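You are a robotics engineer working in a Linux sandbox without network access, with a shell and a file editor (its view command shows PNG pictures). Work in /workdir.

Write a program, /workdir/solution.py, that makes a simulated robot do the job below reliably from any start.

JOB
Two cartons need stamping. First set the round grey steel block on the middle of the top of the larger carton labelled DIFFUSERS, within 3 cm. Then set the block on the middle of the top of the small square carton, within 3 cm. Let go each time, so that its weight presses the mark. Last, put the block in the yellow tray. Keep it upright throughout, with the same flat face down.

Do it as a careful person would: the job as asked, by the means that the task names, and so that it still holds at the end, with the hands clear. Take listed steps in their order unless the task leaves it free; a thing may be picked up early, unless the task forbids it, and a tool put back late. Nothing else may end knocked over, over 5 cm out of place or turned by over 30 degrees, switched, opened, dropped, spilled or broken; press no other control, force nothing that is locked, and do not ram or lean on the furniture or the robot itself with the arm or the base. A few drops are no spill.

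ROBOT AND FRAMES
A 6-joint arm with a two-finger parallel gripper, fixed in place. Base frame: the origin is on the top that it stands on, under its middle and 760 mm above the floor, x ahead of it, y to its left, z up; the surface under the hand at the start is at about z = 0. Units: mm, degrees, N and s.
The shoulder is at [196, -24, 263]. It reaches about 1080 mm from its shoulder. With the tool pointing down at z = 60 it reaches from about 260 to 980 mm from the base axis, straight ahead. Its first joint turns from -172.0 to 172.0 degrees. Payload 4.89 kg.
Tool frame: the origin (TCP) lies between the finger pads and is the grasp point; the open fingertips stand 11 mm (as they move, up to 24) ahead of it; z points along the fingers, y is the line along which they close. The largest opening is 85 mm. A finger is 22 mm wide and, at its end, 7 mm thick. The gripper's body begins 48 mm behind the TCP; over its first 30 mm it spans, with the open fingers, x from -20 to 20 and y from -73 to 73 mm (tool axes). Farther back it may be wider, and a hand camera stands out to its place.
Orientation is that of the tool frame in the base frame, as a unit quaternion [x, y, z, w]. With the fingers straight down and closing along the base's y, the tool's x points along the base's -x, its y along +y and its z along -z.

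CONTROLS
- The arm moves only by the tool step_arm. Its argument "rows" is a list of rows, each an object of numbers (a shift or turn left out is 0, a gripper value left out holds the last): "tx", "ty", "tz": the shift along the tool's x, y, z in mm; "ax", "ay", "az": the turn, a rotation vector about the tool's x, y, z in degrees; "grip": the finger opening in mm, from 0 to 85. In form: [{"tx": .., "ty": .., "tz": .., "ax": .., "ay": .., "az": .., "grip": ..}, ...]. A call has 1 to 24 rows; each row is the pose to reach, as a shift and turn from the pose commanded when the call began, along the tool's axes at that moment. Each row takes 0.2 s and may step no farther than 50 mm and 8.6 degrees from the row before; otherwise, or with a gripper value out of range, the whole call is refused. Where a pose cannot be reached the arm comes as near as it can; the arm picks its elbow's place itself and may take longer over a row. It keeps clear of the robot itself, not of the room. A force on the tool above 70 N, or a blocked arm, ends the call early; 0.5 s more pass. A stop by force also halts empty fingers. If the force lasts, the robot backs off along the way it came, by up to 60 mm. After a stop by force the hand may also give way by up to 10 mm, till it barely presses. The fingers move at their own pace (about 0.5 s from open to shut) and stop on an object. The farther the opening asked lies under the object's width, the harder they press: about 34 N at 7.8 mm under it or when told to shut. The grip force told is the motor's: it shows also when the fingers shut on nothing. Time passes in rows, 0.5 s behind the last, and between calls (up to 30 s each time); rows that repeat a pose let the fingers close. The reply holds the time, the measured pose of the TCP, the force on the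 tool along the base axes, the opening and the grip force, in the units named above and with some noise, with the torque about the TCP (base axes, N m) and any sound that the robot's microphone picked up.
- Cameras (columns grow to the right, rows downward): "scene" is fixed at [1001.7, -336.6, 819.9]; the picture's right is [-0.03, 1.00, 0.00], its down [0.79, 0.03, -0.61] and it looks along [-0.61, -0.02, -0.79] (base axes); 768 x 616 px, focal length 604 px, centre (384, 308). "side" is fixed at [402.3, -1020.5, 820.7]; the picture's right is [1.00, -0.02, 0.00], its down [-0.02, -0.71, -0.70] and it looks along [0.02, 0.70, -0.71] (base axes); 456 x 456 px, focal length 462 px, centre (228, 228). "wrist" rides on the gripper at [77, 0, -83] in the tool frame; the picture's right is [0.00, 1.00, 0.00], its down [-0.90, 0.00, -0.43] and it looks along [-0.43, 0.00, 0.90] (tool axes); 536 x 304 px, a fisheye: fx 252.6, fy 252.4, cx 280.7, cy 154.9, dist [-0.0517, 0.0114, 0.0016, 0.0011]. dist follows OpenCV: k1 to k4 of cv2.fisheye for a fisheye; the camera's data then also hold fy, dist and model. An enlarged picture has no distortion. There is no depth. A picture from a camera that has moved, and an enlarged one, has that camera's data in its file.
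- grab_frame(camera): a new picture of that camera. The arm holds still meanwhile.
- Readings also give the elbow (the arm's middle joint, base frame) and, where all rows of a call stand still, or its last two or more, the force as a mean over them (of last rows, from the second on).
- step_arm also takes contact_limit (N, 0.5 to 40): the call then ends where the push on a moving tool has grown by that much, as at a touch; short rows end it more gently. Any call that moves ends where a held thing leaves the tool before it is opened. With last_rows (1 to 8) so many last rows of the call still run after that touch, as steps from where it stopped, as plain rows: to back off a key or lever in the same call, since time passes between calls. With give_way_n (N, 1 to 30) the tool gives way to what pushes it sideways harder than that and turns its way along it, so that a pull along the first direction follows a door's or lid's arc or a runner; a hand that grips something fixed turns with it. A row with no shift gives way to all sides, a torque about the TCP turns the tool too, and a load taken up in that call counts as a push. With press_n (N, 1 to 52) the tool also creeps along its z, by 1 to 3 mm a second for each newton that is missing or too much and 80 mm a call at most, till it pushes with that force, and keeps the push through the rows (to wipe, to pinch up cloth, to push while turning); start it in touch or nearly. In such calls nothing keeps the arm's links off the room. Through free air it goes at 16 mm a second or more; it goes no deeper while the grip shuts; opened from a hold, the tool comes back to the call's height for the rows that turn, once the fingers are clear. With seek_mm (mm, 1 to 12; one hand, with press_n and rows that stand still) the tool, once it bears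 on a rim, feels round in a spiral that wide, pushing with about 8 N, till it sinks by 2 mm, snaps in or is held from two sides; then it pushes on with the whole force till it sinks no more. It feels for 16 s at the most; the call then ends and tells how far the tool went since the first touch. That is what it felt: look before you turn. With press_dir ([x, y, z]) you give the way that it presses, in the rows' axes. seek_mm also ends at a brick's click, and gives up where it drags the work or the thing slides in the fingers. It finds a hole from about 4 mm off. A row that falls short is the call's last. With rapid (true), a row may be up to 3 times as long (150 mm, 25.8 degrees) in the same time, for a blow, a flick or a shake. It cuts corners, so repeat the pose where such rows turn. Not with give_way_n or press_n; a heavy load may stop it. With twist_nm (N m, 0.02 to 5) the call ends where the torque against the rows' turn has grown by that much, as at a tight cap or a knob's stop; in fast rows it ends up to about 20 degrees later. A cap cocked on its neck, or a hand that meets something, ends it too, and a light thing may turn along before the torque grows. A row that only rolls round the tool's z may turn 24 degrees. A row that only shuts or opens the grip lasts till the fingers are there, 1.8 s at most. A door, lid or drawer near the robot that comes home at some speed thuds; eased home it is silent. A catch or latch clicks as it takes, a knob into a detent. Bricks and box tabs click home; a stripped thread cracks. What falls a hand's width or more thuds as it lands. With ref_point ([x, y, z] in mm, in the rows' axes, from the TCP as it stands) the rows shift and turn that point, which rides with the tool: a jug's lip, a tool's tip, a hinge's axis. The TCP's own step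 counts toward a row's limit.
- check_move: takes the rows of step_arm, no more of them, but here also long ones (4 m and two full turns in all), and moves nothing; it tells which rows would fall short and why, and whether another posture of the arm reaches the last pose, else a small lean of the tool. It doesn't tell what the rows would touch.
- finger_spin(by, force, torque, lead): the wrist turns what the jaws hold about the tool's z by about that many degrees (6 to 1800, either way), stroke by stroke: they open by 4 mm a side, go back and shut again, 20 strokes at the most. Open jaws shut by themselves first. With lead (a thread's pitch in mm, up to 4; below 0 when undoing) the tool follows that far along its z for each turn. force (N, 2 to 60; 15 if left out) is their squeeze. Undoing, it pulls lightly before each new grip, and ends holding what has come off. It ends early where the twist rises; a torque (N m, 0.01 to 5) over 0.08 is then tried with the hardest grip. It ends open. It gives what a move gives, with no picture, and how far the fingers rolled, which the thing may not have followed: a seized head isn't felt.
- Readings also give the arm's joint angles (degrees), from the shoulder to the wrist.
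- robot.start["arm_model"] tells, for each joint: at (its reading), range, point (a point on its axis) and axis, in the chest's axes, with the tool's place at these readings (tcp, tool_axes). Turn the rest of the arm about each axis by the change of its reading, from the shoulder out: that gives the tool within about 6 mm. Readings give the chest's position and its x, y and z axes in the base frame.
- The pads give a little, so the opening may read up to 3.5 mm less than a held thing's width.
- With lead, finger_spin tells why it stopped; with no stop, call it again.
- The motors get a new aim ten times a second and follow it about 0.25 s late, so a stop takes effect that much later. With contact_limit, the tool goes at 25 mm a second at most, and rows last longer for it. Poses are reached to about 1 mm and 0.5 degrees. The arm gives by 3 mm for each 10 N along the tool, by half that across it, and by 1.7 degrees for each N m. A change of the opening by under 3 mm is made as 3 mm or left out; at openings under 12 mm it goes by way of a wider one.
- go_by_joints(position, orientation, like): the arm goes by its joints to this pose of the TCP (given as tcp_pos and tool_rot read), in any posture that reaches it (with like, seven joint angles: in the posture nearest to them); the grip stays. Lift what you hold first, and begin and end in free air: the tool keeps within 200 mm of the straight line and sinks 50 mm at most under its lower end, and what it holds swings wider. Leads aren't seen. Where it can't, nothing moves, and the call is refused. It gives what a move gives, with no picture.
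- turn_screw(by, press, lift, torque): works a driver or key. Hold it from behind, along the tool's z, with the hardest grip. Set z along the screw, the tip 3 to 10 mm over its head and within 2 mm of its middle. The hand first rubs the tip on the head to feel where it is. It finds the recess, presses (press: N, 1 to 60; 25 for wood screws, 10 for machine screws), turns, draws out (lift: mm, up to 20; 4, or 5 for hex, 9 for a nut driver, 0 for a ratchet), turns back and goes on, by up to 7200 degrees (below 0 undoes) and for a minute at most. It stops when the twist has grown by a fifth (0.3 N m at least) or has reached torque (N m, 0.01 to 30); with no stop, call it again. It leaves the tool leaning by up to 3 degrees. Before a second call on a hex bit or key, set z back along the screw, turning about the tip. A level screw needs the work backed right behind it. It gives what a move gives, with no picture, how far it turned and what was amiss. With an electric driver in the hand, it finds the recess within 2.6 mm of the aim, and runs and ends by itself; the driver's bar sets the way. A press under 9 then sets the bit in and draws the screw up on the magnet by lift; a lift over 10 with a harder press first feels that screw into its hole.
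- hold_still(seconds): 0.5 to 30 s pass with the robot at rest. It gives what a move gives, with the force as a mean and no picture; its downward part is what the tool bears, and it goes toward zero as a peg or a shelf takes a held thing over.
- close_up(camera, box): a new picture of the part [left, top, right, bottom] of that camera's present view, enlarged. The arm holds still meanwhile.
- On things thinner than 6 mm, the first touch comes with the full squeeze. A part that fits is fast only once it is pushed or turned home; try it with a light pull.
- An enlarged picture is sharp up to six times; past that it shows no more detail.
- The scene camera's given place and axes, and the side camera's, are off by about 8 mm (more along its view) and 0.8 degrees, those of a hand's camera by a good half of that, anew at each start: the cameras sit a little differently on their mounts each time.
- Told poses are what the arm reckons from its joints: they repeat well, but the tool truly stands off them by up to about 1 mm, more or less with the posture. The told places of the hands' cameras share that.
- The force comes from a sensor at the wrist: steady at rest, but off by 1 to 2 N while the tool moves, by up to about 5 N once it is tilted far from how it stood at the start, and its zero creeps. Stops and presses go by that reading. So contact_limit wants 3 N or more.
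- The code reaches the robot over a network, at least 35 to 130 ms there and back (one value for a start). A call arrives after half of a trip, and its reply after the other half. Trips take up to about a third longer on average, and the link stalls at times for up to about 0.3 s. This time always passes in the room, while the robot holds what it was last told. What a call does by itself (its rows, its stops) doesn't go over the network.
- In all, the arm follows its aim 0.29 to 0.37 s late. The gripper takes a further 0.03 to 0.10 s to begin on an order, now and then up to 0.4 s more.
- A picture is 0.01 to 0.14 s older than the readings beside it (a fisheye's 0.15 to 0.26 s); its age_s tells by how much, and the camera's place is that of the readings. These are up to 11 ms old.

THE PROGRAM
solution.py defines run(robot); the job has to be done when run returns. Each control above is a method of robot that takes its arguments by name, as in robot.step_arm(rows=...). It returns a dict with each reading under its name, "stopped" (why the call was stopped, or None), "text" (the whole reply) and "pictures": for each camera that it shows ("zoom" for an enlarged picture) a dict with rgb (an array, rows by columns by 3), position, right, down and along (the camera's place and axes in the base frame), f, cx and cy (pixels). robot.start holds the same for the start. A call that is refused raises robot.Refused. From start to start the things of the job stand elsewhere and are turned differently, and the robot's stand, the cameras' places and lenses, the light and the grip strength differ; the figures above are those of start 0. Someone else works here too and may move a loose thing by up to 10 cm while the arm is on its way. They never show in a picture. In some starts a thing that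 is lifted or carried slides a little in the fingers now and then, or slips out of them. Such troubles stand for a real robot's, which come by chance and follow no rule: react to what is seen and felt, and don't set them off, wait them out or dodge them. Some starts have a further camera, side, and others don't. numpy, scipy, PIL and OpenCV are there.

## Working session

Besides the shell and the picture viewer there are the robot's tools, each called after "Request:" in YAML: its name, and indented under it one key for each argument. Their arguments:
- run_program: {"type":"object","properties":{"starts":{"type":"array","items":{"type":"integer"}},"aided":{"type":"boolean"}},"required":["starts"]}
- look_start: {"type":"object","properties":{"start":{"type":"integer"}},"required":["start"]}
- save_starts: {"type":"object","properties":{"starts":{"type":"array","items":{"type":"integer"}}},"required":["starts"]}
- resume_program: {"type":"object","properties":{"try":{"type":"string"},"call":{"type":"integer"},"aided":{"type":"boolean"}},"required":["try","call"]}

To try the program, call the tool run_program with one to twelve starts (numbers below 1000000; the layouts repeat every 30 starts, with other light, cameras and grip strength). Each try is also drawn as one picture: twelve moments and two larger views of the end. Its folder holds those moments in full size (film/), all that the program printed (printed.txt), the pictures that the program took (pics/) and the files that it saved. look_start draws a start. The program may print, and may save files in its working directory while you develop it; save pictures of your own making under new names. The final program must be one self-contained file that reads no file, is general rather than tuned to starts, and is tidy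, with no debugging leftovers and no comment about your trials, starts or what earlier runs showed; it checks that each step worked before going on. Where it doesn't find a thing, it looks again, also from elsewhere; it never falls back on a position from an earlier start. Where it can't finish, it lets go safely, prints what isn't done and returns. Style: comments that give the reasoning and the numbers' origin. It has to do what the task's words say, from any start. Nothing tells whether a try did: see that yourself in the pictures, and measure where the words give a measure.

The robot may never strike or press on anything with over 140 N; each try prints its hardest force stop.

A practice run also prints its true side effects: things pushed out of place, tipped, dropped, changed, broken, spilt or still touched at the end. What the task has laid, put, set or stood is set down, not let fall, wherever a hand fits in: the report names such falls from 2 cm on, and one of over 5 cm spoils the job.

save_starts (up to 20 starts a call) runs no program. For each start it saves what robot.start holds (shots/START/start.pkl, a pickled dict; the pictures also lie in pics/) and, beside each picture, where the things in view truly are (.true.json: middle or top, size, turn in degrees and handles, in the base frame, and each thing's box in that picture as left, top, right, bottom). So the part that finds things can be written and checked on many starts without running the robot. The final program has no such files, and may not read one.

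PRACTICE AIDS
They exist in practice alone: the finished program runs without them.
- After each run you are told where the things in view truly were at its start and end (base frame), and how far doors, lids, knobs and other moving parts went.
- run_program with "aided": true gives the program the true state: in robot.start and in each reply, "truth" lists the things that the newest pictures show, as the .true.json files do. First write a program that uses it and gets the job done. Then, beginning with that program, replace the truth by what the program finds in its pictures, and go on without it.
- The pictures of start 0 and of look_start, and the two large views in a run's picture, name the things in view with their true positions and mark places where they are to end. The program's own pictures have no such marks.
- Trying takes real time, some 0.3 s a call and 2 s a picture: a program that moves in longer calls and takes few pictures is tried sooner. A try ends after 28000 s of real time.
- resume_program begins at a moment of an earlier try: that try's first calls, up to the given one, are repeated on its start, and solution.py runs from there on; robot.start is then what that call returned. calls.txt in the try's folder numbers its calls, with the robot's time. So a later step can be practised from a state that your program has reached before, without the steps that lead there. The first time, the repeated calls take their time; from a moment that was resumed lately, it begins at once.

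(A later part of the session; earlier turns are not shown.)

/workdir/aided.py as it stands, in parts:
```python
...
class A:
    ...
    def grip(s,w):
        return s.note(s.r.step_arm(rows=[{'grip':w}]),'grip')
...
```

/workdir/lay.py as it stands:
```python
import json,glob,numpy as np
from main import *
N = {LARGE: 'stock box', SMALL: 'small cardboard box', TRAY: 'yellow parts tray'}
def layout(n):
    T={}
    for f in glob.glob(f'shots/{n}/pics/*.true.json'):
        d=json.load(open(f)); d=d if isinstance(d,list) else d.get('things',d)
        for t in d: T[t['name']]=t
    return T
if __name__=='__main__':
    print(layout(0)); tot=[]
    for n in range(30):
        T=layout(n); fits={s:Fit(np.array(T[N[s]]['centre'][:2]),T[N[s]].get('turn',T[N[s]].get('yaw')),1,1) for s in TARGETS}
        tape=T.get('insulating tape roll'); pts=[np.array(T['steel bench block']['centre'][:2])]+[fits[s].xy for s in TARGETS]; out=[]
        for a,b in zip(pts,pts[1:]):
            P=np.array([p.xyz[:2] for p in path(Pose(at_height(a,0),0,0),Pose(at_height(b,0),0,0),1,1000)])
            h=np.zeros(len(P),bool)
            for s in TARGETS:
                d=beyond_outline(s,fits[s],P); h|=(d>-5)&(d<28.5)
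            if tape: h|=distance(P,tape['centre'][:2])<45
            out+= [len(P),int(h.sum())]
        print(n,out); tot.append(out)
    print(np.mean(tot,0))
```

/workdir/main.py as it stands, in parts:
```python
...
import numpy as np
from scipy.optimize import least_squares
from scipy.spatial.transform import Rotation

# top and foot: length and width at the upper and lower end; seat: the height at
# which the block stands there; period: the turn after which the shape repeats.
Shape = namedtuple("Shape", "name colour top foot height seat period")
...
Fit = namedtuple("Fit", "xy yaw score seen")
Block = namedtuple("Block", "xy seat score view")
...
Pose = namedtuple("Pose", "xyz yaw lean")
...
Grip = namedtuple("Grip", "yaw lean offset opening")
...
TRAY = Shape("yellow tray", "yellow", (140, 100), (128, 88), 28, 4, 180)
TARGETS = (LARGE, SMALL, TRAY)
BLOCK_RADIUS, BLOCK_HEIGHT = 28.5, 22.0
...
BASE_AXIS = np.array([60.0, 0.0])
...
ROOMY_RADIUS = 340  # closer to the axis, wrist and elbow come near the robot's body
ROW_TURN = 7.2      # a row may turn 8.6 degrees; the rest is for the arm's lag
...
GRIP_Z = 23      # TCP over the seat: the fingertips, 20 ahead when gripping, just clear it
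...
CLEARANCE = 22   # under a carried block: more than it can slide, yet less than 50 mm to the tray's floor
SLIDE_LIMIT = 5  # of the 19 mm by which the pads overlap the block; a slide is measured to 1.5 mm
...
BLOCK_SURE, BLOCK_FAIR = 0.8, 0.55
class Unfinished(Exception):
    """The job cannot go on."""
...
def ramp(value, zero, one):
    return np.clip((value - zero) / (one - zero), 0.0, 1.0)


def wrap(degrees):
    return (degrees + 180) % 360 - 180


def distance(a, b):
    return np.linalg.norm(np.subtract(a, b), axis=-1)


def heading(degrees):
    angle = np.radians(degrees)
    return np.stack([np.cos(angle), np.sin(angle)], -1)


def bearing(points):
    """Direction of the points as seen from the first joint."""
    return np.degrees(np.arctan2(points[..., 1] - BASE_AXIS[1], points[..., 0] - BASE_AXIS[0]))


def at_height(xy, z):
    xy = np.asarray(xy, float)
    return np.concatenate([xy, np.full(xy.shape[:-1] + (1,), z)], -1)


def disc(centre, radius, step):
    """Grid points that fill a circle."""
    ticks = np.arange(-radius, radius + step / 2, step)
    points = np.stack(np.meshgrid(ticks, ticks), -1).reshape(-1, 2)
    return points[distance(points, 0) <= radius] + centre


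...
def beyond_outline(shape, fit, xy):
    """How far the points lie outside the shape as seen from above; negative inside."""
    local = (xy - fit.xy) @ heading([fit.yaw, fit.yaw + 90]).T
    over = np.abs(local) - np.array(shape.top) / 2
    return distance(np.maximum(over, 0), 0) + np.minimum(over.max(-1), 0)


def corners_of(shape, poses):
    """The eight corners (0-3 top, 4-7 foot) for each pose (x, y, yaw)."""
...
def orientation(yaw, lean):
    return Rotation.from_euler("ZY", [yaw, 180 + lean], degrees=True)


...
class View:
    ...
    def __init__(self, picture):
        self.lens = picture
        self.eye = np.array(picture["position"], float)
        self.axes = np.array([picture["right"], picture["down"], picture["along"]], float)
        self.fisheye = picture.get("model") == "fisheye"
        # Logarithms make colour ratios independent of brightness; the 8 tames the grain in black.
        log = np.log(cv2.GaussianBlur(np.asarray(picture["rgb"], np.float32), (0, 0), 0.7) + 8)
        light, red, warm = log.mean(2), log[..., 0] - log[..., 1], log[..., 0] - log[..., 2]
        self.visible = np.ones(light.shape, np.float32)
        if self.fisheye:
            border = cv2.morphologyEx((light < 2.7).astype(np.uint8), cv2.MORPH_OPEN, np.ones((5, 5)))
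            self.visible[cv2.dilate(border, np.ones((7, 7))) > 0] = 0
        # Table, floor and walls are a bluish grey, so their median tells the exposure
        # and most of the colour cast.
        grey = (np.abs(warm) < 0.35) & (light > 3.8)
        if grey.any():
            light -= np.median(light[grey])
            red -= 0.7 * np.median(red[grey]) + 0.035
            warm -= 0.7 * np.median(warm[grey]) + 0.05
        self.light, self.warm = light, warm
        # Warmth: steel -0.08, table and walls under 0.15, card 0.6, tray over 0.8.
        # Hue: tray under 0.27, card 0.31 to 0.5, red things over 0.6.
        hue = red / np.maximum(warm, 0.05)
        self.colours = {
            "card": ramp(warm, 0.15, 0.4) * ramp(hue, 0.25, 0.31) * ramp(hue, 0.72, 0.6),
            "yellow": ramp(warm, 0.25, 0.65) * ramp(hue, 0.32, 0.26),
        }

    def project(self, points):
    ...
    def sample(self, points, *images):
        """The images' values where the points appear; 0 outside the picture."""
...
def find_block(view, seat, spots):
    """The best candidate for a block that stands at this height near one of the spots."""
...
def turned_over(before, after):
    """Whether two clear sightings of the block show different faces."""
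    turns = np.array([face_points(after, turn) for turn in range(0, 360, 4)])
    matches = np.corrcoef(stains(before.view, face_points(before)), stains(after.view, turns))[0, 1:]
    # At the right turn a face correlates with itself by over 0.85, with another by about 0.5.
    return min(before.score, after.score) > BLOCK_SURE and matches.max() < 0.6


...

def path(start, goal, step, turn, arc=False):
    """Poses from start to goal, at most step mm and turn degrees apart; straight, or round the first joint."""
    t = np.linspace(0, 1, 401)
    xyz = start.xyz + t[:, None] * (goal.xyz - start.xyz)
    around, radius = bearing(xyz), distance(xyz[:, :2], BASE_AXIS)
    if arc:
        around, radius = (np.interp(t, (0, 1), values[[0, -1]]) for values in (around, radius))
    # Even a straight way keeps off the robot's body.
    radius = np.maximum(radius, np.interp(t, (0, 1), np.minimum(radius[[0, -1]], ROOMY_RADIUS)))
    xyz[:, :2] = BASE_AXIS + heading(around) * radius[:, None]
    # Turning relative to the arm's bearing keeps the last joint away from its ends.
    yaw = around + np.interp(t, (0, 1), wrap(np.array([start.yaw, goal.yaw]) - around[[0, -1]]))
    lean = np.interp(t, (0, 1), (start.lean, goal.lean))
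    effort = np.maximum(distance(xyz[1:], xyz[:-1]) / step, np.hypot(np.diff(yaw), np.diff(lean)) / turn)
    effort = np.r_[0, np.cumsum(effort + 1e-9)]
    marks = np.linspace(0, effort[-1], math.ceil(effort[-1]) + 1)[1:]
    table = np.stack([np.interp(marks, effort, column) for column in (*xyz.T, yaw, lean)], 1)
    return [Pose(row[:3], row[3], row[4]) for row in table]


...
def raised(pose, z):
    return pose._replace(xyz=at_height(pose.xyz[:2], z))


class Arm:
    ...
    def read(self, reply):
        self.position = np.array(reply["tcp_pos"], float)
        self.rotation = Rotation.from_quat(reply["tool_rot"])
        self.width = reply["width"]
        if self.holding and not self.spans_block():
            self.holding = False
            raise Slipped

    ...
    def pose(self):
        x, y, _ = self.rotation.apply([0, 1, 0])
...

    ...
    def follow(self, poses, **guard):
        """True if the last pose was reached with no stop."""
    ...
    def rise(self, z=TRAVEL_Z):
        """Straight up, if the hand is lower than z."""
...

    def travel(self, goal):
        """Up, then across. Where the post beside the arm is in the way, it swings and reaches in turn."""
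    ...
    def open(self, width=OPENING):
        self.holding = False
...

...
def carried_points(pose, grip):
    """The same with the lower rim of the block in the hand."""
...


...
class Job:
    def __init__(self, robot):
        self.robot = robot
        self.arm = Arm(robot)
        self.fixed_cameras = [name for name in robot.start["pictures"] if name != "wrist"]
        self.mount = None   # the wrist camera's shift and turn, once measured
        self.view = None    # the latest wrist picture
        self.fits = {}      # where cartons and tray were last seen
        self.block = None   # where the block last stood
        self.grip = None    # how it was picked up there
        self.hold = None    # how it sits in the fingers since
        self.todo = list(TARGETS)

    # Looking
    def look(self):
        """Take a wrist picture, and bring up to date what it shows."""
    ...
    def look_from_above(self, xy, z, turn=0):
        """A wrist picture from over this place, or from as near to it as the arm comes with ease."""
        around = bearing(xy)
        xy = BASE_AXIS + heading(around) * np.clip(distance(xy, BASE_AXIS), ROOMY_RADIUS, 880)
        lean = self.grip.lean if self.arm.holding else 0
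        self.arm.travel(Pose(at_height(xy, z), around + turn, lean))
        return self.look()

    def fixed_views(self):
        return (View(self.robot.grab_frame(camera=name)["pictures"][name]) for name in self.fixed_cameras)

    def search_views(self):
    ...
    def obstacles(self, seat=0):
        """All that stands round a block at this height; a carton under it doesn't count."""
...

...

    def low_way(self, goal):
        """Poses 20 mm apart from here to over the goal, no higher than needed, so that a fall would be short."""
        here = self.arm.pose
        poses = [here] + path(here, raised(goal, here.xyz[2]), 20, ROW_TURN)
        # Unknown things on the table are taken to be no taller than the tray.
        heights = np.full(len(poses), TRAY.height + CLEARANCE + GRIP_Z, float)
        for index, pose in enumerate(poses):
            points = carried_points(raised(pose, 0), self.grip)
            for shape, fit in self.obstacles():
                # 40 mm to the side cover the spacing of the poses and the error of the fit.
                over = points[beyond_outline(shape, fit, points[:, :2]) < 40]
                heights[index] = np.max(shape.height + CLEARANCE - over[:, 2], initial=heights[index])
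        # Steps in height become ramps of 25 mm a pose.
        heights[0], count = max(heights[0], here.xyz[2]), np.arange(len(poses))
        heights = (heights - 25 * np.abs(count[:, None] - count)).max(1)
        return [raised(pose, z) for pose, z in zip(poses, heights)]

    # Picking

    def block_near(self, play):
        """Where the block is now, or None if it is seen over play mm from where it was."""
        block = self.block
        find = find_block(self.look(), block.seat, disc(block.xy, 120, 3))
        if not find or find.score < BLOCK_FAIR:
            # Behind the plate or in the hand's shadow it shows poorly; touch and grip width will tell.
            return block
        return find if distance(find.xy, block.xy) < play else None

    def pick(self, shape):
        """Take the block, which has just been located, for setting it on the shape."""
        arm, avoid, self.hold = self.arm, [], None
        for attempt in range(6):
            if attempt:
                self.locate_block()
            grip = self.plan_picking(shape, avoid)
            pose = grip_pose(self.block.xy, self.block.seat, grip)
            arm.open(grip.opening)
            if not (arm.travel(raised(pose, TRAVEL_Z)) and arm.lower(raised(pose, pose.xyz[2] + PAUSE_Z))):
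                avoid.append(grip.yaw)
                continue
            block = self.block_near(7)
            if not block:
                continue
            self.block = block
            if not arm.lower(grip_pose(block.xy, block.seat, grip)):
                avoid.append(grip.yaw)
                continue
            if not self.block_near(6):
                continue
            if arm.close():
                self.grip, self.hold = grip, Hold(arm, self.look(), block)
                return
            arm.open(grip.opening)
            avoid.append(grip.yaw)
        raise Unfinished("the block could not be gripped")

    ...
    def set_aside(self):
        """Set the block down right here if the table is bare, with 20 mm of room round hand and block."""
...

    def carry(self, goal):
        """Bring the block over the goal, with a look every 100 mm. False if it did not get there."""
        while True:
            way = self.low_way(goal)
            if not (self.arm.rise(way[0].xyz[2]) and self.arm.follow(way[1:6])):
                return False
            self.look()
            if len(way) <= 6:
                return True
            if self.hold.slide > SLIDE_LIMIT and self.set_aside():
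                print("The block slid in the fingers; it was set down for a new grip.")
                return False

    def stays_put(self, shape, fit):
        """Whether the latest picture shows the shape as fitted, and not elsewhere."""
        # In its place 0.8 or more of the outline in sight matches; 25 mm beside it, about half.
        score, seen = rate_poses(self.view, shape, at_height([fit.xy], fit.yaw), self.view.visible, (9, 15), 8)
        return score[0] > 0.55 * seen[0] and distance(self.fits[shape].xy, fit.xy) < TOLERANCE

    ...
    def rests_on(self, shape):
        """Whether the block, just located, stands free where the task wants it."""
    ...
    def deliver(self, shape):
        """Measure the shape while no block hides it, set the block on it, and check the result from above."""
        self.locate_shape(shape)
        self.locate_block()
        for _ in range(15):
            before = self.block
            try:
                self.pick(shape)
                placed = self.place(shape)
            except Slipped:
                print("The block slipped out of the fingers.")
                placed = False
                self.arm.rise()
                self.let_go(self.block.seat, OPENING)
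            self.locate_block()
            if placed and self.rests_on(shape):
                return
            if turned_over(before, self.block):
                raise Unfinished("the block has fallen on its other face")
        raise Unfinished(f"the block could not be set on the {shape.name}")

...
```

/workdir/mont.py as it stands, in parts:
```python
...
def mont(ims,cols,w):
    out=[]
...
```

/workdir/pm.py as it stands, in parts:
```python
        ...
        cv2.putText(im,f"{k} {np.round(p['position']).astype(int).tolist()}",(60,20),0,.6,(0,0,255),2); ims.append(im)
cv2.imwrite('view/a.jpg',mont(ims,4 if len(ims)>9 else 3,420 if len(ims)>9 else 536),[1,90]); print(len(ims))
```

Request:
run_program:
  starts: [1020,1021,1029,1040,1038,1049,1044,1035,1047]
  aided: true

```text
start 1020: the program ran to its end; ended at 14 s after 9 calls; force stops 0; side effects: none; picture: runs/019_start1020/film.png
truly, at the start (base frame, mm): steel bench block middle [522.0, -304.0, 11.0], turned 78.0 degrees; stock box middle [326.0, -566.0, 55.0], turned -129.0 degrees; small cardboard box middle [667.0, -443.0, 30.0], turned -8.0 degrees; yellow parts tray middle [290.0, -301.0, 14.0], turned 84.0 degrees
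truly, at the end (base frame, mm): steel bench block middle [460.0, -359.0, 11.0], turned 76.0 degrees; stock box middle [326.0, -566.0, 55.0], turned -129.0 degrees; small cardboard box middle [667.0, -443.0, 30.0], turned -8.0 degrees; yellow parts tray middle [290.0, -301.0, 14.0], turned 84.0 degrees; insulating tape roll middle [632.0, -236.0, 9.0], turned 135.0 degrees
no grip

start 1021: the program ran to its end; ended at 29 s after 22 calls; force stops 0; side effects: bench block tipped; steel bench block was let fall 4 cm into its place; picture: runs/019_start1021/film.png
truly, at the start (base frame, mm): steel bench block middle [354.0, -117.0, 11.0], turned 170.0 degrees; stock box middle [339.0, -652.0, 55.0], turned 39.0 degrees; small cardboard box middle [646.0, -392.0, 30.0], turned -159.0 degrees; yellow parts tray middle [453.0, -305.0, 14.0], turned -69.0 degrees
truly, at the end (base frame, mm): steel bench block middle [682.0, -495.0, 28.0], turned -161.0 degrees; stock box middle [339.0, -652.0, 55.0], turned 39.0 degrees; small cardboard box middle [646.0, -392.0, 30.0], turned -159.0 degrees; yellow parts tray middle [453.0, -305.0, 14.0], turned -69.0 degrees; insulating tape roll middle [598.0, -202.0, 9.0], turned 135.0 degrees
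small carton c 6 w 64 d 26 true d 25.0 z 78.0 => FLIP 92 went 19.0 thing moved 0.0 w 64.7 F [-0.4, -0.1, 0.7] block [682.0, -495.0, 28.0] tilt 92
on its side or leaning; end

start 1029: the program ran to its end; ended at 142 s after 103 calls; force stops 0; side effects: bench block tipped; steel bench block was let fall 4 cm into its place; picture: runs/019_start1029/film.png
truly, at the start (base frame, mm): steel bench block middle [349.0, -317.0, 11.0], turned -125.0 degrees; stock box middle [430.0, -659.0, 55.0], turned 139.0 degrees; small cardboard box middle [660.0, -247.0, 30.0], turned 1.0 degrees; yellow parts tray middle [144.0, -359.0, 14.0], turned -70.0 degrees; insulating tape roll middle [479.0, -214.0, 9.0], turned 135.0 degrees
truly, at the end (base frame, mm): steel bench block middle [617.0, -250.0, 28.0], turned 89.0 degrees; stock box middle [430.0, -659.0, 55.0], turned 139.0 degrees; small cardboard box middle [696.0, -247.0, 30.0], turned 2.0 degrees; yellow parts tray middle [144.0, -359.0, 14.0], turned -70.0 degrees; insulating tape roll middle [472.0, -209.0, 9.0], turned 132.0 degrees
small carton c 6 w 57.5 d 26 true d 27.0 z 78.0 => ok 0 went 16.0 thing moved 26.0 w 58.0 F [-0.1, 0.3, -0.3] block [584.0, -248.0, 11.0] tilt 0 | shut: w 0.0 tilt 0
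small carton c 6 w 57.5 d 22 true d 22.0 z 77.0 => FLIP 180 went 101.0 thing moved 0.0 w 57.7 F [-0.3, -0.3, 0.1] block [498.0, -251.0, 11.0] tilt 180 | shut: w 0.0 tilt 180
small carton c 6 w 57.5 d 17 true d 17.0 z 77.0 => FLIP 0 went 77.0 thing moved 0.0 w 57.7 F [-0.1, 0.1, -0.6] block [527.0, -251.0, 11.0] tilt 0 | shut: w 0.0 tilt 0
small carton c 6 w 57.5 d 12 true d 13.0 z 77.0 => FLIP 180 went 61.0 thing moved 0.0 w 58.0 F [-0.2, -0.4, -0.6] block [547.0, -250.0, 11.0] tilt 180 | shut: w 0.0 tilt 180
small carton c 6 w 57.5 d 7 true d 7.0 z 78.0 => FLIP 92 went 3.0 thing moved 10.0 w 57.7 F [0.1, -0.3, 0.0] block [617.0, -250.0, 28.0] tilt 92 | shut: w 0.0 tilt 92
on its side or leaning; end

start 1040: the program ran to its end; ended at 60 s after 47 calls; force stops 0; side effects: bench block was dropped, not set down; steel bench block was let fall 11 cm into its place; picture: runs/019_start1040/film.png
truly, at the start (base frame, mm): steel bench block middle [488.0, -376.0, 11.0], turned -94.0 degrees; stock box middle [420.0, -725.0, 55.0], turned -136.0 degrees; small cardboard box middle [756.0, -330.0, 30.0], turned -35.0 degrees; yellow parts tray middle [182.0, -513.0, 14.0], turned 26.0 degrees; insulating tape roll middle [654.0, -258.0, 9.0], turned 135.0 degrees
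truly, at the end (base frame, mm): steel bench block middle [346.0, -647.0, 11.0], turned -101.0 degrees; stock box middle [421.0, -727.0, 55.0], turned -136.0 degrees; small cardboard box middle [756.0, -330.0, 30.0], turned -35.0 degrees; yellow parts tray middle [182.0, -513.0, 14.0], turned 26.0 degrees
large carton c 6 w 64 d 26 true d 26.0 z 126.0 => FLIP 180 went 53.0 thing moved 1.0 w 63.6 F [-0.1, -0.1, 0.1] block [313.0, -614.0, 11.0] tilt 180
large carton c 6 w 64 d 22 true d 21.0 z 127.0 => FLIP 0 went 12.0 thing moved 0.0 w 64.8 F [-0.1, -0.1, -0.1] block [346.0, -647.0, 11.0] tilt 0
no grip

start 1038: the program ran to its end; ended at 161 s after 121 calls; force stops 0; side effects: bench block tipped; bench block was dropped, not set down; steel bench block was let fall 10 cm into its place; picture: runs/019_start1038/film.png
truly, at the start (base frame, mm): steel bench block middle [324.0, 126.0, 11.0], turned -173.0 degrees; stock box middle [760.0, -329.0, 55.0], turned -99.0 degrees; small cardboard box middle [584.0, 110.0, 30.0], turned -10.0 degrees; yellow parts tray middle [287.0, -188.0, 14.0], turned -29.0 degrees
truly, at the end (base frame, mm): steel bench block middle [515.0, -350.0, 11.0], turned -117.0 degrees; stock box middle [820.0, -391.0, 55.0], turned -98.0 degrees; small cardboard box middle [584.0, 110.0, 30.0], turned -10.0 degrees; yellow parts tray middle [287.0, -188.0, 14.0], turned -29.0 degrees
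large carton c 6 w 57.5 d 26 true d 26.0 z 128.0 => FLIP 180 went 50.0 thing moved 0.0 w 58.0 F [0.0, 0.0, 0.1] block [610.0, -308.0, 11.0] tilt 180 | shut: w 0.0 tilt 180
large carton c 6 w 57.5 d 22 true d 22.0 z 126.0 => ok 180 went 15.0 thing moved 0.0 w 57.1 F [-0.5, -0.1, 0.3] block [650.0, -310.0, 11.0] tilt 180 | shut: w 0.0 tilt 180
large carton c 6 w 57.5 d 17 true d 17.0 z 127.0 => ok 180 went 0.0 thing moved 83.0 w 57.1 F [-0.4, -0.3, 0.6] block [669.0, -314.0, 11.0] tilt 180 | shut: w 0.0 tilt 180
large carton c 6 w 57.5 d 12 true d 13.0 z 128.0 => FLIP 0 went 37.0 thing moved 1.0 w 57.1 F [-0.1, -0.3, 0.4] block [692.0, -374.0, 11.0] tilt 0 | shut: w 0.0 tilt 0
large carton c 6 w 57.5 d 7 true d 8.0 z 123.0 => FLIP 180 went 147.0 thing moved 1.0 w 57.6 F [0.1, -0.2, 0.8] block [590.0, -357.0, 11.0] tilt 180 | shut: w 0.0 tilt 180
large carton c 6 w 57.5 d 2 true d 2.0 z 127.0 => ok 180 went 229.0 thing moved 2.0 w 57.6 F [-0.2, -0.5, 0.6] block [515.0, -350.0, 11.0] tilt 180 | shut: w 0.0 tilt 180

start 1049: the program ran to its end; ended at 12 s after 9 calls; force stops 0; side effects: none; picture: runs/019_start1049/film.png
truly, at the start (base frame, mm): steel bench block middle [432.0, 15.0, 11.0], turned 93.0 degrees; stock box middle [617.0, -265.0, 55.0], turned 153.0 degrees; small cardboard box middle [762.0, 78.0, 30.0], turned 95.0 degrees; yellow parts tray middle [259.0, -333.0, 14.0], turned 74.0 degrees; insulating tape roll middle [385.0, 80.0, 9.0], turned -180.0 degrees
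truly, at the end (base frame, mm): steel bench block middle [453.0, 106.0, 11.0], turned 98.0 degrees; stock box middle [617.0, -265.0, 55.0], turned 153.0 degrees; small cardboard box middle [762.0, 78.0, 30.0], turned 95.0 degrees; yellow parts tray middle [259.0, -333.0, 14.0], turned 74.0 degrees; insulating tape roll middle [385.0, 80.0, 9.0], turned -180.0 degrees
no grip

start 1044: the program ran to its end; ended at 14 s after 9 calls; force stops 1, the hardest at 70 N; side effects: none; picture: runs/019_start1044/film.png
truly, at the start (base frame, mm): steel bench block middle [421.0, -143.0, 11.0], turned -123.0 degrees; stock box middle [455.0, -674.0, 55.0], turned -175.0 degrees; small cardboard box middle [593.0, -356.0, 30.0], turned -147.0 degrees; yellow parts tray middle [150.0, -419.0, 14.0], turned 97.0 degrees
truly, at the end (base frame, mm): steel bench block middle [461.0, -205.0, 11.0], turned -122.0 degrees; stock box middle [455.0, -674.0, 55.0], turned -175.0 degrees; small cardboard box middle [593.0, -356.0, 30.0], turned -147.0 degrees; yellow parts tray middle [150.0, -419.0, 14.0], turned 97.0 degrees; insulating tape roll middle [643.0, -177.0, 9.0], turned 135.0 degrees
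no grip

start 1035: the program ran to its end; ended at 199 s after 141 calls; force stops 0; side effects: parts tray tipped; parts tray was pushed out of place; bench block was dropped, not set down; picture: runs/019_start1035/film.png
truly, at the start (base frame, mm): steel bench block middle [-8.0, 384.0, 11.0], turned -49.0 degrees; stock box middle [551.0, 510.0, 55.0], turned 142.0 degrees; small cardboard box middle [387.0, 719.0, 30.0], turned 61.0 degrees; yellow parts tray middle [278.0, 431.0, 14.0], turned 0.0 degrees; insulating tape roll middle [45.0, 648.0, 9.0], turned -135.0 degrees
truly, at the end (base frame, mm): steel bench block middle [285.0, 41.0, 11.0], turned 106.0 degrees; stock box middle [551.0, 510.0, 55.0], turned 142.0 degrees; small cardboard box middle [387.0, 719.0, 30.0], turned 61.0 degrees; yellow parts tray middle [677.0, -582.0, -746.0], turned -9.0 degrees
yellow tray c 6 w 57.5 d 26 true d 26.0 z 45.0 => ok 0 went 9.0 thing moved 98.0 w 58.0 F [-0.4, 0.3, -0.2] block [276.0, 516.0, 11.0] tilt 0 | shut: w 0.0 tilt 0
yellow tray c 6 w 57.5 d 22 true d 22.0 z 44.0 => ok 0 went 16.0 thing moved 26.0 w 57.7 F [-0.1, 0.1, 0.1] block [275.0, 389.0, 11.0] tilt 0 | shut: w 0.0 tilt 0
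yellow tray c 6 w 57.5 d 17 true d 17.0 z 45.0 => ok 0 went 9.0 thing moved 42.0 w 57.7 F [-0.5, 0.1, -0.1] block [277.0, 365.0, 11.0] tilt 0 | shut: w 0.0 tilt 0
yellow tray c 6 w 57.5 d 12 true d 12.0 z 45.0 => ok 0 went 11.0 thing moved 85.0 w 57.7 F [-0.3, 0.4, -0.2] block [273.0, 316.0, 11.0] tilt 0 | shut: w 0.0 tilt 0
yellow tray c 6 w 57.5 d 7 true d 7.0 z 45.0 => ok 0 went 16.0 thing moved 69.0 w 58.0 F [0.0, 0.3, 0.6] block [283.0, 226.0, 11.0] tilt 0 | shut: w 0.0 tilt 0
yellow tray c 6 w 57.5 d 2 true d 3.0 z 45.0 => ok 0 went 7.0 thing moved 124.0 w 58.0 F [-0.5, 0.7, 0.4] block [296.0, 158.0, 11.0] tilt 0 | shut: w 0.0 tilt 0
yellow tray c 6 w 57.5 d -3 true d -3.0 z 167.0 => ok 0 went 7.0 thing moved 701.0 w 58.0 F [0.0, 0.6, 0.4] block [285.0, 41.0, 11.0] tilt 0 | shut: w 0.0 tilt 0

start 1047: the program crashed; ended at 87 s after 120 calls; force stops 0; side effects: parts tray was pushed out of place; steel bench block was let fall 5 cm into its place; picture: runs/019_start1047/film.png
truly, at the start (base frame, mm): steel bench block middle [402.0, -338.0, 11.0], turned -146.0 degrees; stock box middle [419.0, -572.0, 55.0], turned 84.0 degrees; small cardboard box middle [672.0, -346.0, 30.0], turned 93.0 degrees; yellow parts tray middle [275.0, -213.0, 14.0], turned -47.0 degrees; insulating tape roll middle [532.0, -207.0, 9.0], turned 135.0 degrees
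truly, at the end (base frame, mm): steel bench block middle [239.0, -201.0, 11.0], turned -125.0 degrees; stock box middle [419.0, -572.0, 55.0], turned 84.0 degrees; small cardboard box middle [672.0, -346.0, 30.0], turned 93.0 degrees; yellow parts tray middle [172.0, -84.0, 14.0], turned -63.0 degrees; insulating tape roll middle [532.0, -207.0, 9.0], turned 135.0 degrees
yellow tray c 22 w 64 d 26 true d 26.0 z 61.0 => ok 0 went 7.0 thing moved 24.0 w 64.4 F [0.3, 0.1, 0.5] block [333.0, -283.0, 11.0] tilt 0
yellow tray c 22 w 64 d 22 true d 21.0 z 61.0 => ok 0 went 34.0 thing moved 65.0 w 64.4 F [0.2, -0.3, 0.4] block [292.0, -243.0, 11.0] tilt 0
yellow tray c 22 w 64 d 17 true d 18.0 z 61.0 => ok 0 went 30.0 thing moved 77.0 w 64.8 F [0.0, 0.0, 0.3] block [239.0, -201.0, 11.0] tilt 0
Traceback (most recent call last):
  File "solution.py", line 1011, in run
    g = next(job.plan(xy, seat, [x for x in GRIPS if x.lean == 0 and x.offset == 0]))
StopIteration
```

```bash
cd /workdir && cp main.py main_v4.py && python3 - <<'EOF'
s=open('main.py').read()
def rep(a,b):
    global s
    assert s.count(a)==1,(s.count(a),a)
    s=s.replace(a,b)
rep('''from scipy.optimize import least_squares
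''','''from scipy.optimize import least_squares
from scipy.sparse import coo_matrix
from scipy.sparse.csgraph import dijkstra
from scipy.spatial import ConvexHull, KDTree
''')
rep('''            "yellow": ramp(warm, 0.25, 0.65) * ramp(hue, 0.32, 0.26),
''','''            "yellow": ramp(warm, 0.25, 0.65) * ramp(hue, 0.32, 0.26),
            "red": ramp(warm, 0.3, 0.5) * ramp(hue, 0.6, 0.72),
''')
rep('''    effort = np.maximum(distance(xyz[1:], xyz[:-1]) / step, np.hypot(np.diff(yaw), np.diff(lean)) / turn)
    effort = np.r_[0, np.cumsum(effort + 1e-9)]
    marks = np.linspace(0, effort[-1], math.ceil(effort[-1]) + 1)[1:]
    table = np.stack([np.interp(marks, effort, column) for column in (*xyz.T, yaw, lean)], 1)
    return [Pose(row[:3], row[3], row[4]) for row in table]
''','''    effort = np.maximum(distance(xyz[1:], xyz[:-1]) / step, np.hypot(np.diff(yaw), np.diff(lean)) / turn)
XXX''')
a=s.index('def path(start'); b=s.index('XXX')+3
s=s[:a]+'''def paced(xyz, yaw, lean, step, turn):
    """Poses along a finely drawn way, at most step mm (for all axes, or for each) and turn degrees apart."""
    effort = np.maximum(distance(np.diff(xyz, axis=0) / step, 0), np.hypot(np.diff(yaw), np.diff(lean)) / turn)
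    effort = np.r_[0, np.cumsum(effort + 1e-9)]
    marks = np.linspace(0, effort[-1], math.ceil(effort[-1]) + 1)[1:]
    table = np.stack([np.interp(marks, effort, column) for column in (*xyz.T, yaw, lean)], 1)
    return [Pose(row[:3], row[3], row[4]) for row in table]


def yaws_along(points, progress, start, goal):
    """Turning relative to the arm's bearing keeps the last joint away from its ends."""
    around = bearing(points)
    return around + np.interp(progress, progress[[0, -1]], wrap(np.array([start.yaw, goal.yaw]) - around[[0, -1]]))


def path(start, goal, step, turn, arc=False):
    """Poses from start to goal; straight, or round the first joint."""
    t = np.linspace(0, 1, 401)
    xyz = start.xyz + t[:, None] * (goal.xyz - start.xyz)
    around, radius = bearing(xyz), distance(xyz[:, :2], BASE_AXIS)
    if arc:
        around, radius = (np.interp(t, (0, 1), values[[0, -1]]) for values in (around, radius))
    # Even a straight way keeps off the robot's body.
    radius = np.maximum(radius, np.interp(t, (0, 1), np.minimum(radius[[0, -1]], ROOMY_RADIUS)))
    xyz[:, :2] = BASE_AXIS + heading(around) * radius[:, None]
    return paced(xyz, yaws_along(xyz, t, start, goal), np.interp(t, (0, 1), (start.lean, goal.lean)), step, turn)


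def safest_route(start, goal, danger):
    """Points under 25 mm apart from start to goal; 30 mm of detour are worth 1 mm in danger."""
    spots = np.vstack([start, goal, disc((start + goal) / 2, distance(start, goal) / 2 + 200, 10)])
    a, b = KDTree(spots).query_pairs(25, output_type="ndarray").T
    rate = 1 + 30 * danger(spots)
    links = coo_matrix(((distance(spots[a], spots[b]) + 0.01) * (rate[a] + rate[b]), (a, b)), (len(spots),) * 2)
    onward, route = dijkstra(links, directed=False, indices=1, return_predecessors=True)[1], [0]
    while route[-1] != 1:
        route.append(onward[route[-1]])
    return spots[route]
'''+s[b:]
rep('''        self.block = None   # where the block last stood
''','''        self.strays = np.empty((0, 2))  # spots covered by other things
        self.block = None   # where the block last stood
''')
rep('''        self.arm.travel(Pose(at_height(xy, z), around + turn, lean))
        return self.look()
''','''        self.arm.travel(Pose(at_height(xy, z), around + turn, lean))
        view, spots = self.look(), disc(xy, 320, 5)
        red, seen = view.sample(at_height(spots, 12), view.colours["red"], view.visible)
        self.strays = np.vstack([self.strays, spots[red * seen > 0.8]])
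        return view
''')
a=s.index('    def low_way(self, goal):'); b=s.index('    # Picking\n')
s=s[:a]+'''    def danger(self, xy):
        """0 where a block that slipped out would land flat; 1 where it would tumble off an edge or a thing."""
        # An edge upsets it from 5 mm inside its middle to its rim; 12 mm more allow for errors and its flight.
        gaps = [np.abs(beyond_outline(shape, fit, xy) - 12) - 17 for shape, fit in self.obstacles()]
        if len(self.strays):
            gaps.append(KDTree(self.strays).query(xy)[0] - BLOCK_RADIUS)
        # The table's outline isn't known, but it takes in all that stands on it.
        feet = [corners_of(shape, at_height([fit.xy], fit.yaw))[0, 4:, :2] for shape, fit in self.fits.items()]
        sides = ConvexHull(np.vstack([*feet, (0, 0), disc(self.block.xy, BLOCK_RADIUS, 8)])).equations
        off_table = (at_height(xy, 1.0) @ sides.T).max(1)
        cramped = ROOMY_RADIUS - distance(xy, BASE_AXIS)
        return ramp(np.min(gaps, 0), 12, 0) + np.maximum(off_table / 15, 0) + np.maximum(cramped / 80, 0)

    def low_way(self, goal):
        """Poses from here to over the goal: round other things, and no higher than needed, so that a fall is short."""
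        here = self.arm.pose
        route = safest_route(here.xyz[:2], goal.xyz[:2], self.danger)
        steps = np.r_[0, distance(route[1:], route[:-1])] + 1e-6
        # Turning slows the hand, so it is done away from the edges.
        yaws = yaws_along(route, np.cumsum(steps * ramp(self.danger(route), 1.05, 0)**2 + 1e-3), here, goal)
        # Unknown things on the table are taken to be no taller than the tray.
        heights = np.full(len(route), TRAY.height + CLEARANCE + GRIP_Z, float)
        for index, (xy, yaw) in enumerate(zip(route, yaws)):
            points = carried_points(Pose(at_height(xy, 0), yaw, here.lean), self.grip)
            for shape, fit in self.obstacles():
                # 45 mm to the side cover the spacing of the points, cut corners and the error of the fit.
                over = points[beyond_outline(shape, fit, points[:, :2]) < 45]
                heights[index] = np.max(shape.height + CLEARANCE - over[:, 2], initial=heights[index])
        # Steps in height become ramps.
        heights[0], gone = max(heights[0], here.xyz[2]), np.cumsum(steps)
        heights = (heights - 1.25 * np.abs(gone[:, None] - gone)).max(1)
        xyz = np.column_stack([route, heights])
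        # Level stretches go at nearly the 50 mm that a row allows: the least time over edges.
        return [raised(here, heights[0])] + paced(xyz, yaws, np.full(len(xyz), here.lean), (46, 46, 25), ROW_TURN)

'''+s[b:]
a=s.index('    def block_near(self, play):'); b=s.index('    def pick(self, shape):')
s=s[:a]+'''    def block_near(self, play):
        """Where the block is now, or None if it is seen to have moved by over play mm."""
        block = self.block
        find = find_block(self.look(), block.seat, disc(block.xy, 120, 3))
        if find and find.score > BLOCK_SURE:
            return find if distance(find.xy, block.xy) < play else None
        # From close by or in the hand's shadow it shows poorly, and a poor fit may be 20 mm off.
        # Then touch and grip width will tell.
        return None if find and find.score > BLOCK_FAIR and distance(find.xy, block.xy) > play + 20 else block

'''+s[b:]
rep('''            block = self.block_near(7)
''','''            # The play grows, lest a steady difference between two views be taken for a move for ever.
            play = 7 + 2 * attempt
            block = self.block_near(play)
''')
rep('self.block_near(6)','self.block_near(play)')
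a=s.index('    def carry(self, goal):'); b=s.index('    def stays_put(')
s=s[:a]+'''    def carry(self, goal):
        """Bring the block over the goal, with looks at it on the way. False if it did not get there."""
        while True:
            way = self.low_way(goal)
            # It pauses for a look after some 150 mm, but never over an edge or next to one.
            calm = self.danger(np.array([pose.xyz[:2] for pose in way])) < 0.3
            pause = next((i for i in range(3, len(way) - 2) if calm[i - 1:i + 2].all()), len(way) - 1)
            # The last pose comes twice, so that the hand is at rest in the picture.
            if not (self.arm.rise(way[0].xyz[2]) and self.arm.follow(way[1:pause + 1] + [way[pause]])):
                return False
            self.look()
            if pause == len(way) - 1:
                return True
            if self.hold.slide > SLIDE_LIMIT and self.set_aside():
                print("The block slid in the fingers; it was set down for a new grip.")
                return False

'''+s[b:]
rep('''        self.todo = list(TARGETS)
''','''        self.fallen = None  # how it looked before it first fell
        self.todo = list(TARGETS)
''')
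rep('''                placed = False
                self.arm.rise()
''','''                placed, self.fallen = False, self.fallen or before
                self.arm.rise()
''')
rep('''            if placed and self.rests_on(shape):
                return
            if turned_over(before, self.block):
                raise Unfinished("the block has fallen on its other face")
''','''            if self.fallen and turned_over(self.fallen, self.block):
                raise Unfinished("the block has fallen on its other face")
            if placed and self.rests_on(shape):
                return
''')
open('main.py','w').write(s)
EOF
cat > routes.py <<'EOF'
import time
from lay import *
from mont import mont
ims=[];tot=[]
class R: pass
for n in range(30):
    T=layout(n); r=R(); r.start=dict(pictures={},tcp_pos=[0,0,0],tool_rot=[0,1,0,0],width=56); j=Job(r)
    j.fits={s:Fit(np.array(T[N[s]]['centre'][:2]),T[N[s]]['yaw'],1,1) for s in TARGETS}
    tape=T.get('insulating tape roll')
    if tape: j.strays=disc(np.array(tape['centre'][:2]),20,5)
    pts=[np.array(T['steel bench block']['centre'][:2])]+[j.fits[s].xy for s in TARGETS]; seats=[0,110,60,4]
    c=np.mean(pts,0); px=lambda p:((np.array(p)-c)*[0.45,-0.45]+200).astype(np.int32)
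    im=np.full((400,400,3),255,np.uint8)
    for s,f in j.obstacles(): cv2.polylines(im,[px(corners_of(s,at_height([f.xy],f.yaw))[0,:4,:2])],True,(0,0,0),1)
    if tape: cv2.circle(im,tuple(map(int,px(tape['centre'][:2]))),8,(0,0,255),-1)
    out=[]; t0=time.process_time()
    for k,(a,b) in enumerate(zip(pts,pts[1:])):
        j.block=Block(a,seats[k],1,None); j.grip=Grip(bearing(a),0,0,76)
        j.arm.position=at_height(a,seats[k]+23); j.arm.rotation=orientation(bearing(a),0)
        way=j.low_way(Pose(at_height(b,seats[k+1]+23),bearing(b)+(70 if k==2 else 0),0))
        P=np.array([p.xyz for p in way]); cv2.polylines(im,[px(P[:,:2])],False,[(255,0,0),(0,160,0),(200,0,200)][k],1)
        calm=j.danger(P[:,:2])<.3
        for p,q in zip(P,calm): cv2.circle(im,tuple(map(int,px(p[:2]))),2,(0,0,0) if q else (0,0,255),-1)
        F=np.concatenate([np.linspace(p,q,50,endpoint=False) for p,q in zip(P,P[1:])]); dl=np.r_[distance(F[1:,:2],F[:-1,:2]),0]
        h=np.zeros(len(F),bool)
        for s in TARGETS:
            d=beyond_outline(s,j.fits[s],F[:,:2]); h|=(d>-5)&(d<28.5)
        if tape: h|=distance(F[:,:2],tape['centre'][:2])<45
        out+=[int(dl.sum()),int(dl[h].sum()),round(h.sum()*.2/50,2)]
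        assert distance(P[1:],P[:-1]).max()<47
    print(n,out,round(time.process_time()-t0,2)); tot.append(out); cv2.putText(im,str(n),(5,20),0,.7,(0,0,0),2); ims.append(im)
print(np.mean(tot,0).round(2)); cv2.imwrite('view/a.jpg',mont(ims,6,330),[1,92])
EOF
OMP_NUM_THREADS=1 python3 routes.py
```

```text
0 [337, 33, np.float64(0.16), 386, 68, np.float64(0.31), 406, 67, np.float64(0.31)] 0.06
1 [549, 35, np.float64(0.17), 413, 66, np.float64(0.31), 216, 54, np.float64(0.3)] 0.06
2 [519, 33, np.float64(0.16), 233, 43, np.float64(0.21), 189, 56, np.float64(0.36)] 0.05
3 [280, 33, np.float64(0.16), 458, 67, np.float64(0.3), 284, 67, np.float64(0.39)] 0.06
4 [265, 34, np.float64(0.16), 503, 67, np.float64(0.31), 551, 70, np.float64(0.35)] 0.07
5 [248, 33, np.float64(0.16), 229, 42, np.float64(0.21), 375, 67, np.float64(0.46)] 0.05
6 [563, 35, np.float64(0.18), 347, 66, np.float64(0.33), 415, 68, np.float64(0.35)] 0.07
7 [434, 34, np.float64(0.16), 407, 68, np.float64(0.32), 802, 72, np.float64(0.42)] 0.08
8 [718, 65, np.float64(0.3), 377, 68, np.float64(0.32), 264, 67, np.float64(0.5)] 0.07
9 [368, 34, np.float64(0.18), 483, 69, np.float64(0.33), 536, 67, np.float64(0.31)] 0.07
10 [496, 35, np.float64(0.17), 368, 73, np.float64(0.5), 249, 66, np.float64(0.5)] 0.06
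11 [375, 33, np.float64(0.17), 354, 67, np.float64(0.37), 350, 68, np.float64(0.41)] 0.06
12 [291, 33, np.float64(0.16), 450, 68, np.float64(0.33), 521, 68, np.float64(0.34)] 0.06
13 [363, 34, np.float64(0.17), 414, 68, np.float64(0.33), 517, 67, np.float64(0.32)] 0.07
14 [352, 33, np.float64(0.15), 323, 66, np.float64(0.34), 465, 69, np.float64(0.34)] 0.07
15 [641, 33, np.float64(0.15), 272, 66, np.float64(0.42), 328, 67, np.float64(0.38)] 0.07
16 [513, 37, np.float64(0.18), 327, 67, np.float64(0.34), 453, 67, np.float64(0.3)] 0.07
17 [287, 33, np.float64(0.17), 436, 69, np.float64(0.34), 299, 68, np.float64(0.47)] 0.05
18 [704, 34, np.float64(0.16), 511, 67, np.float64(0.33), 509, 69, np.float64(0.35)] 0.09
19 [260, 34, np.float64(0.17), 199, 36, np.float64(0.18), 284, 69, np.float64(0.56)] 0.05
20 [373, 36, np.float64(0.17), 528, 67, np.float64(0.31), 657, 68, np.float64(0.31)] 0.09
21 [442, 34, np.float64(0.15), 343, 68, np.float64(0.36), 421, 67, np.float64(0.37)] 0.07
22 [660, 33, np.float64(0.15), 563, 67, np.float64(0.31), 423, 67, np.float64(0.32)] 0.08
23 [411, 34, np.float64(0.17), 312, 67, np.float64(0.34), 650, 66, np.float64(0.3)] 0.08
24 [536, 33, np.float64(0.16), 379, 68, np.float64(0.33), 491, 67, np.float64(0.34)] 0.07
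25 [657, 33, np.float64(0.15), 250, 67, np.float64(0.32), 211, 67, np.float64(0.41)] 0.06
26 [244, 35, np.float64(0.17), 414, 68, np.float64(0.32), 320, 67, np.float64(0.43)] 0.06
27 [234, 33, np.float64(0.16), 369, 68, np.float64(0.34), 446, 66, np.float64(0.34)] 0.06
28 [354, 33, np.float64(0.15), 334, 69, np.float64(0.49), 415, 67, np.float64(0.41)] 0.06
29 [338, 35, np.float64(0.17), 378, 67, np.float64(0.31), 675, 68, np.float64(0.33)] 0.07
[4.2707e+02 3.4900e+01 1.7000e-01 3.7867e+02 6.4900e+01 3.3000e-01
 4.2407e+02 6.6770e+01 3.8000e-01]
```

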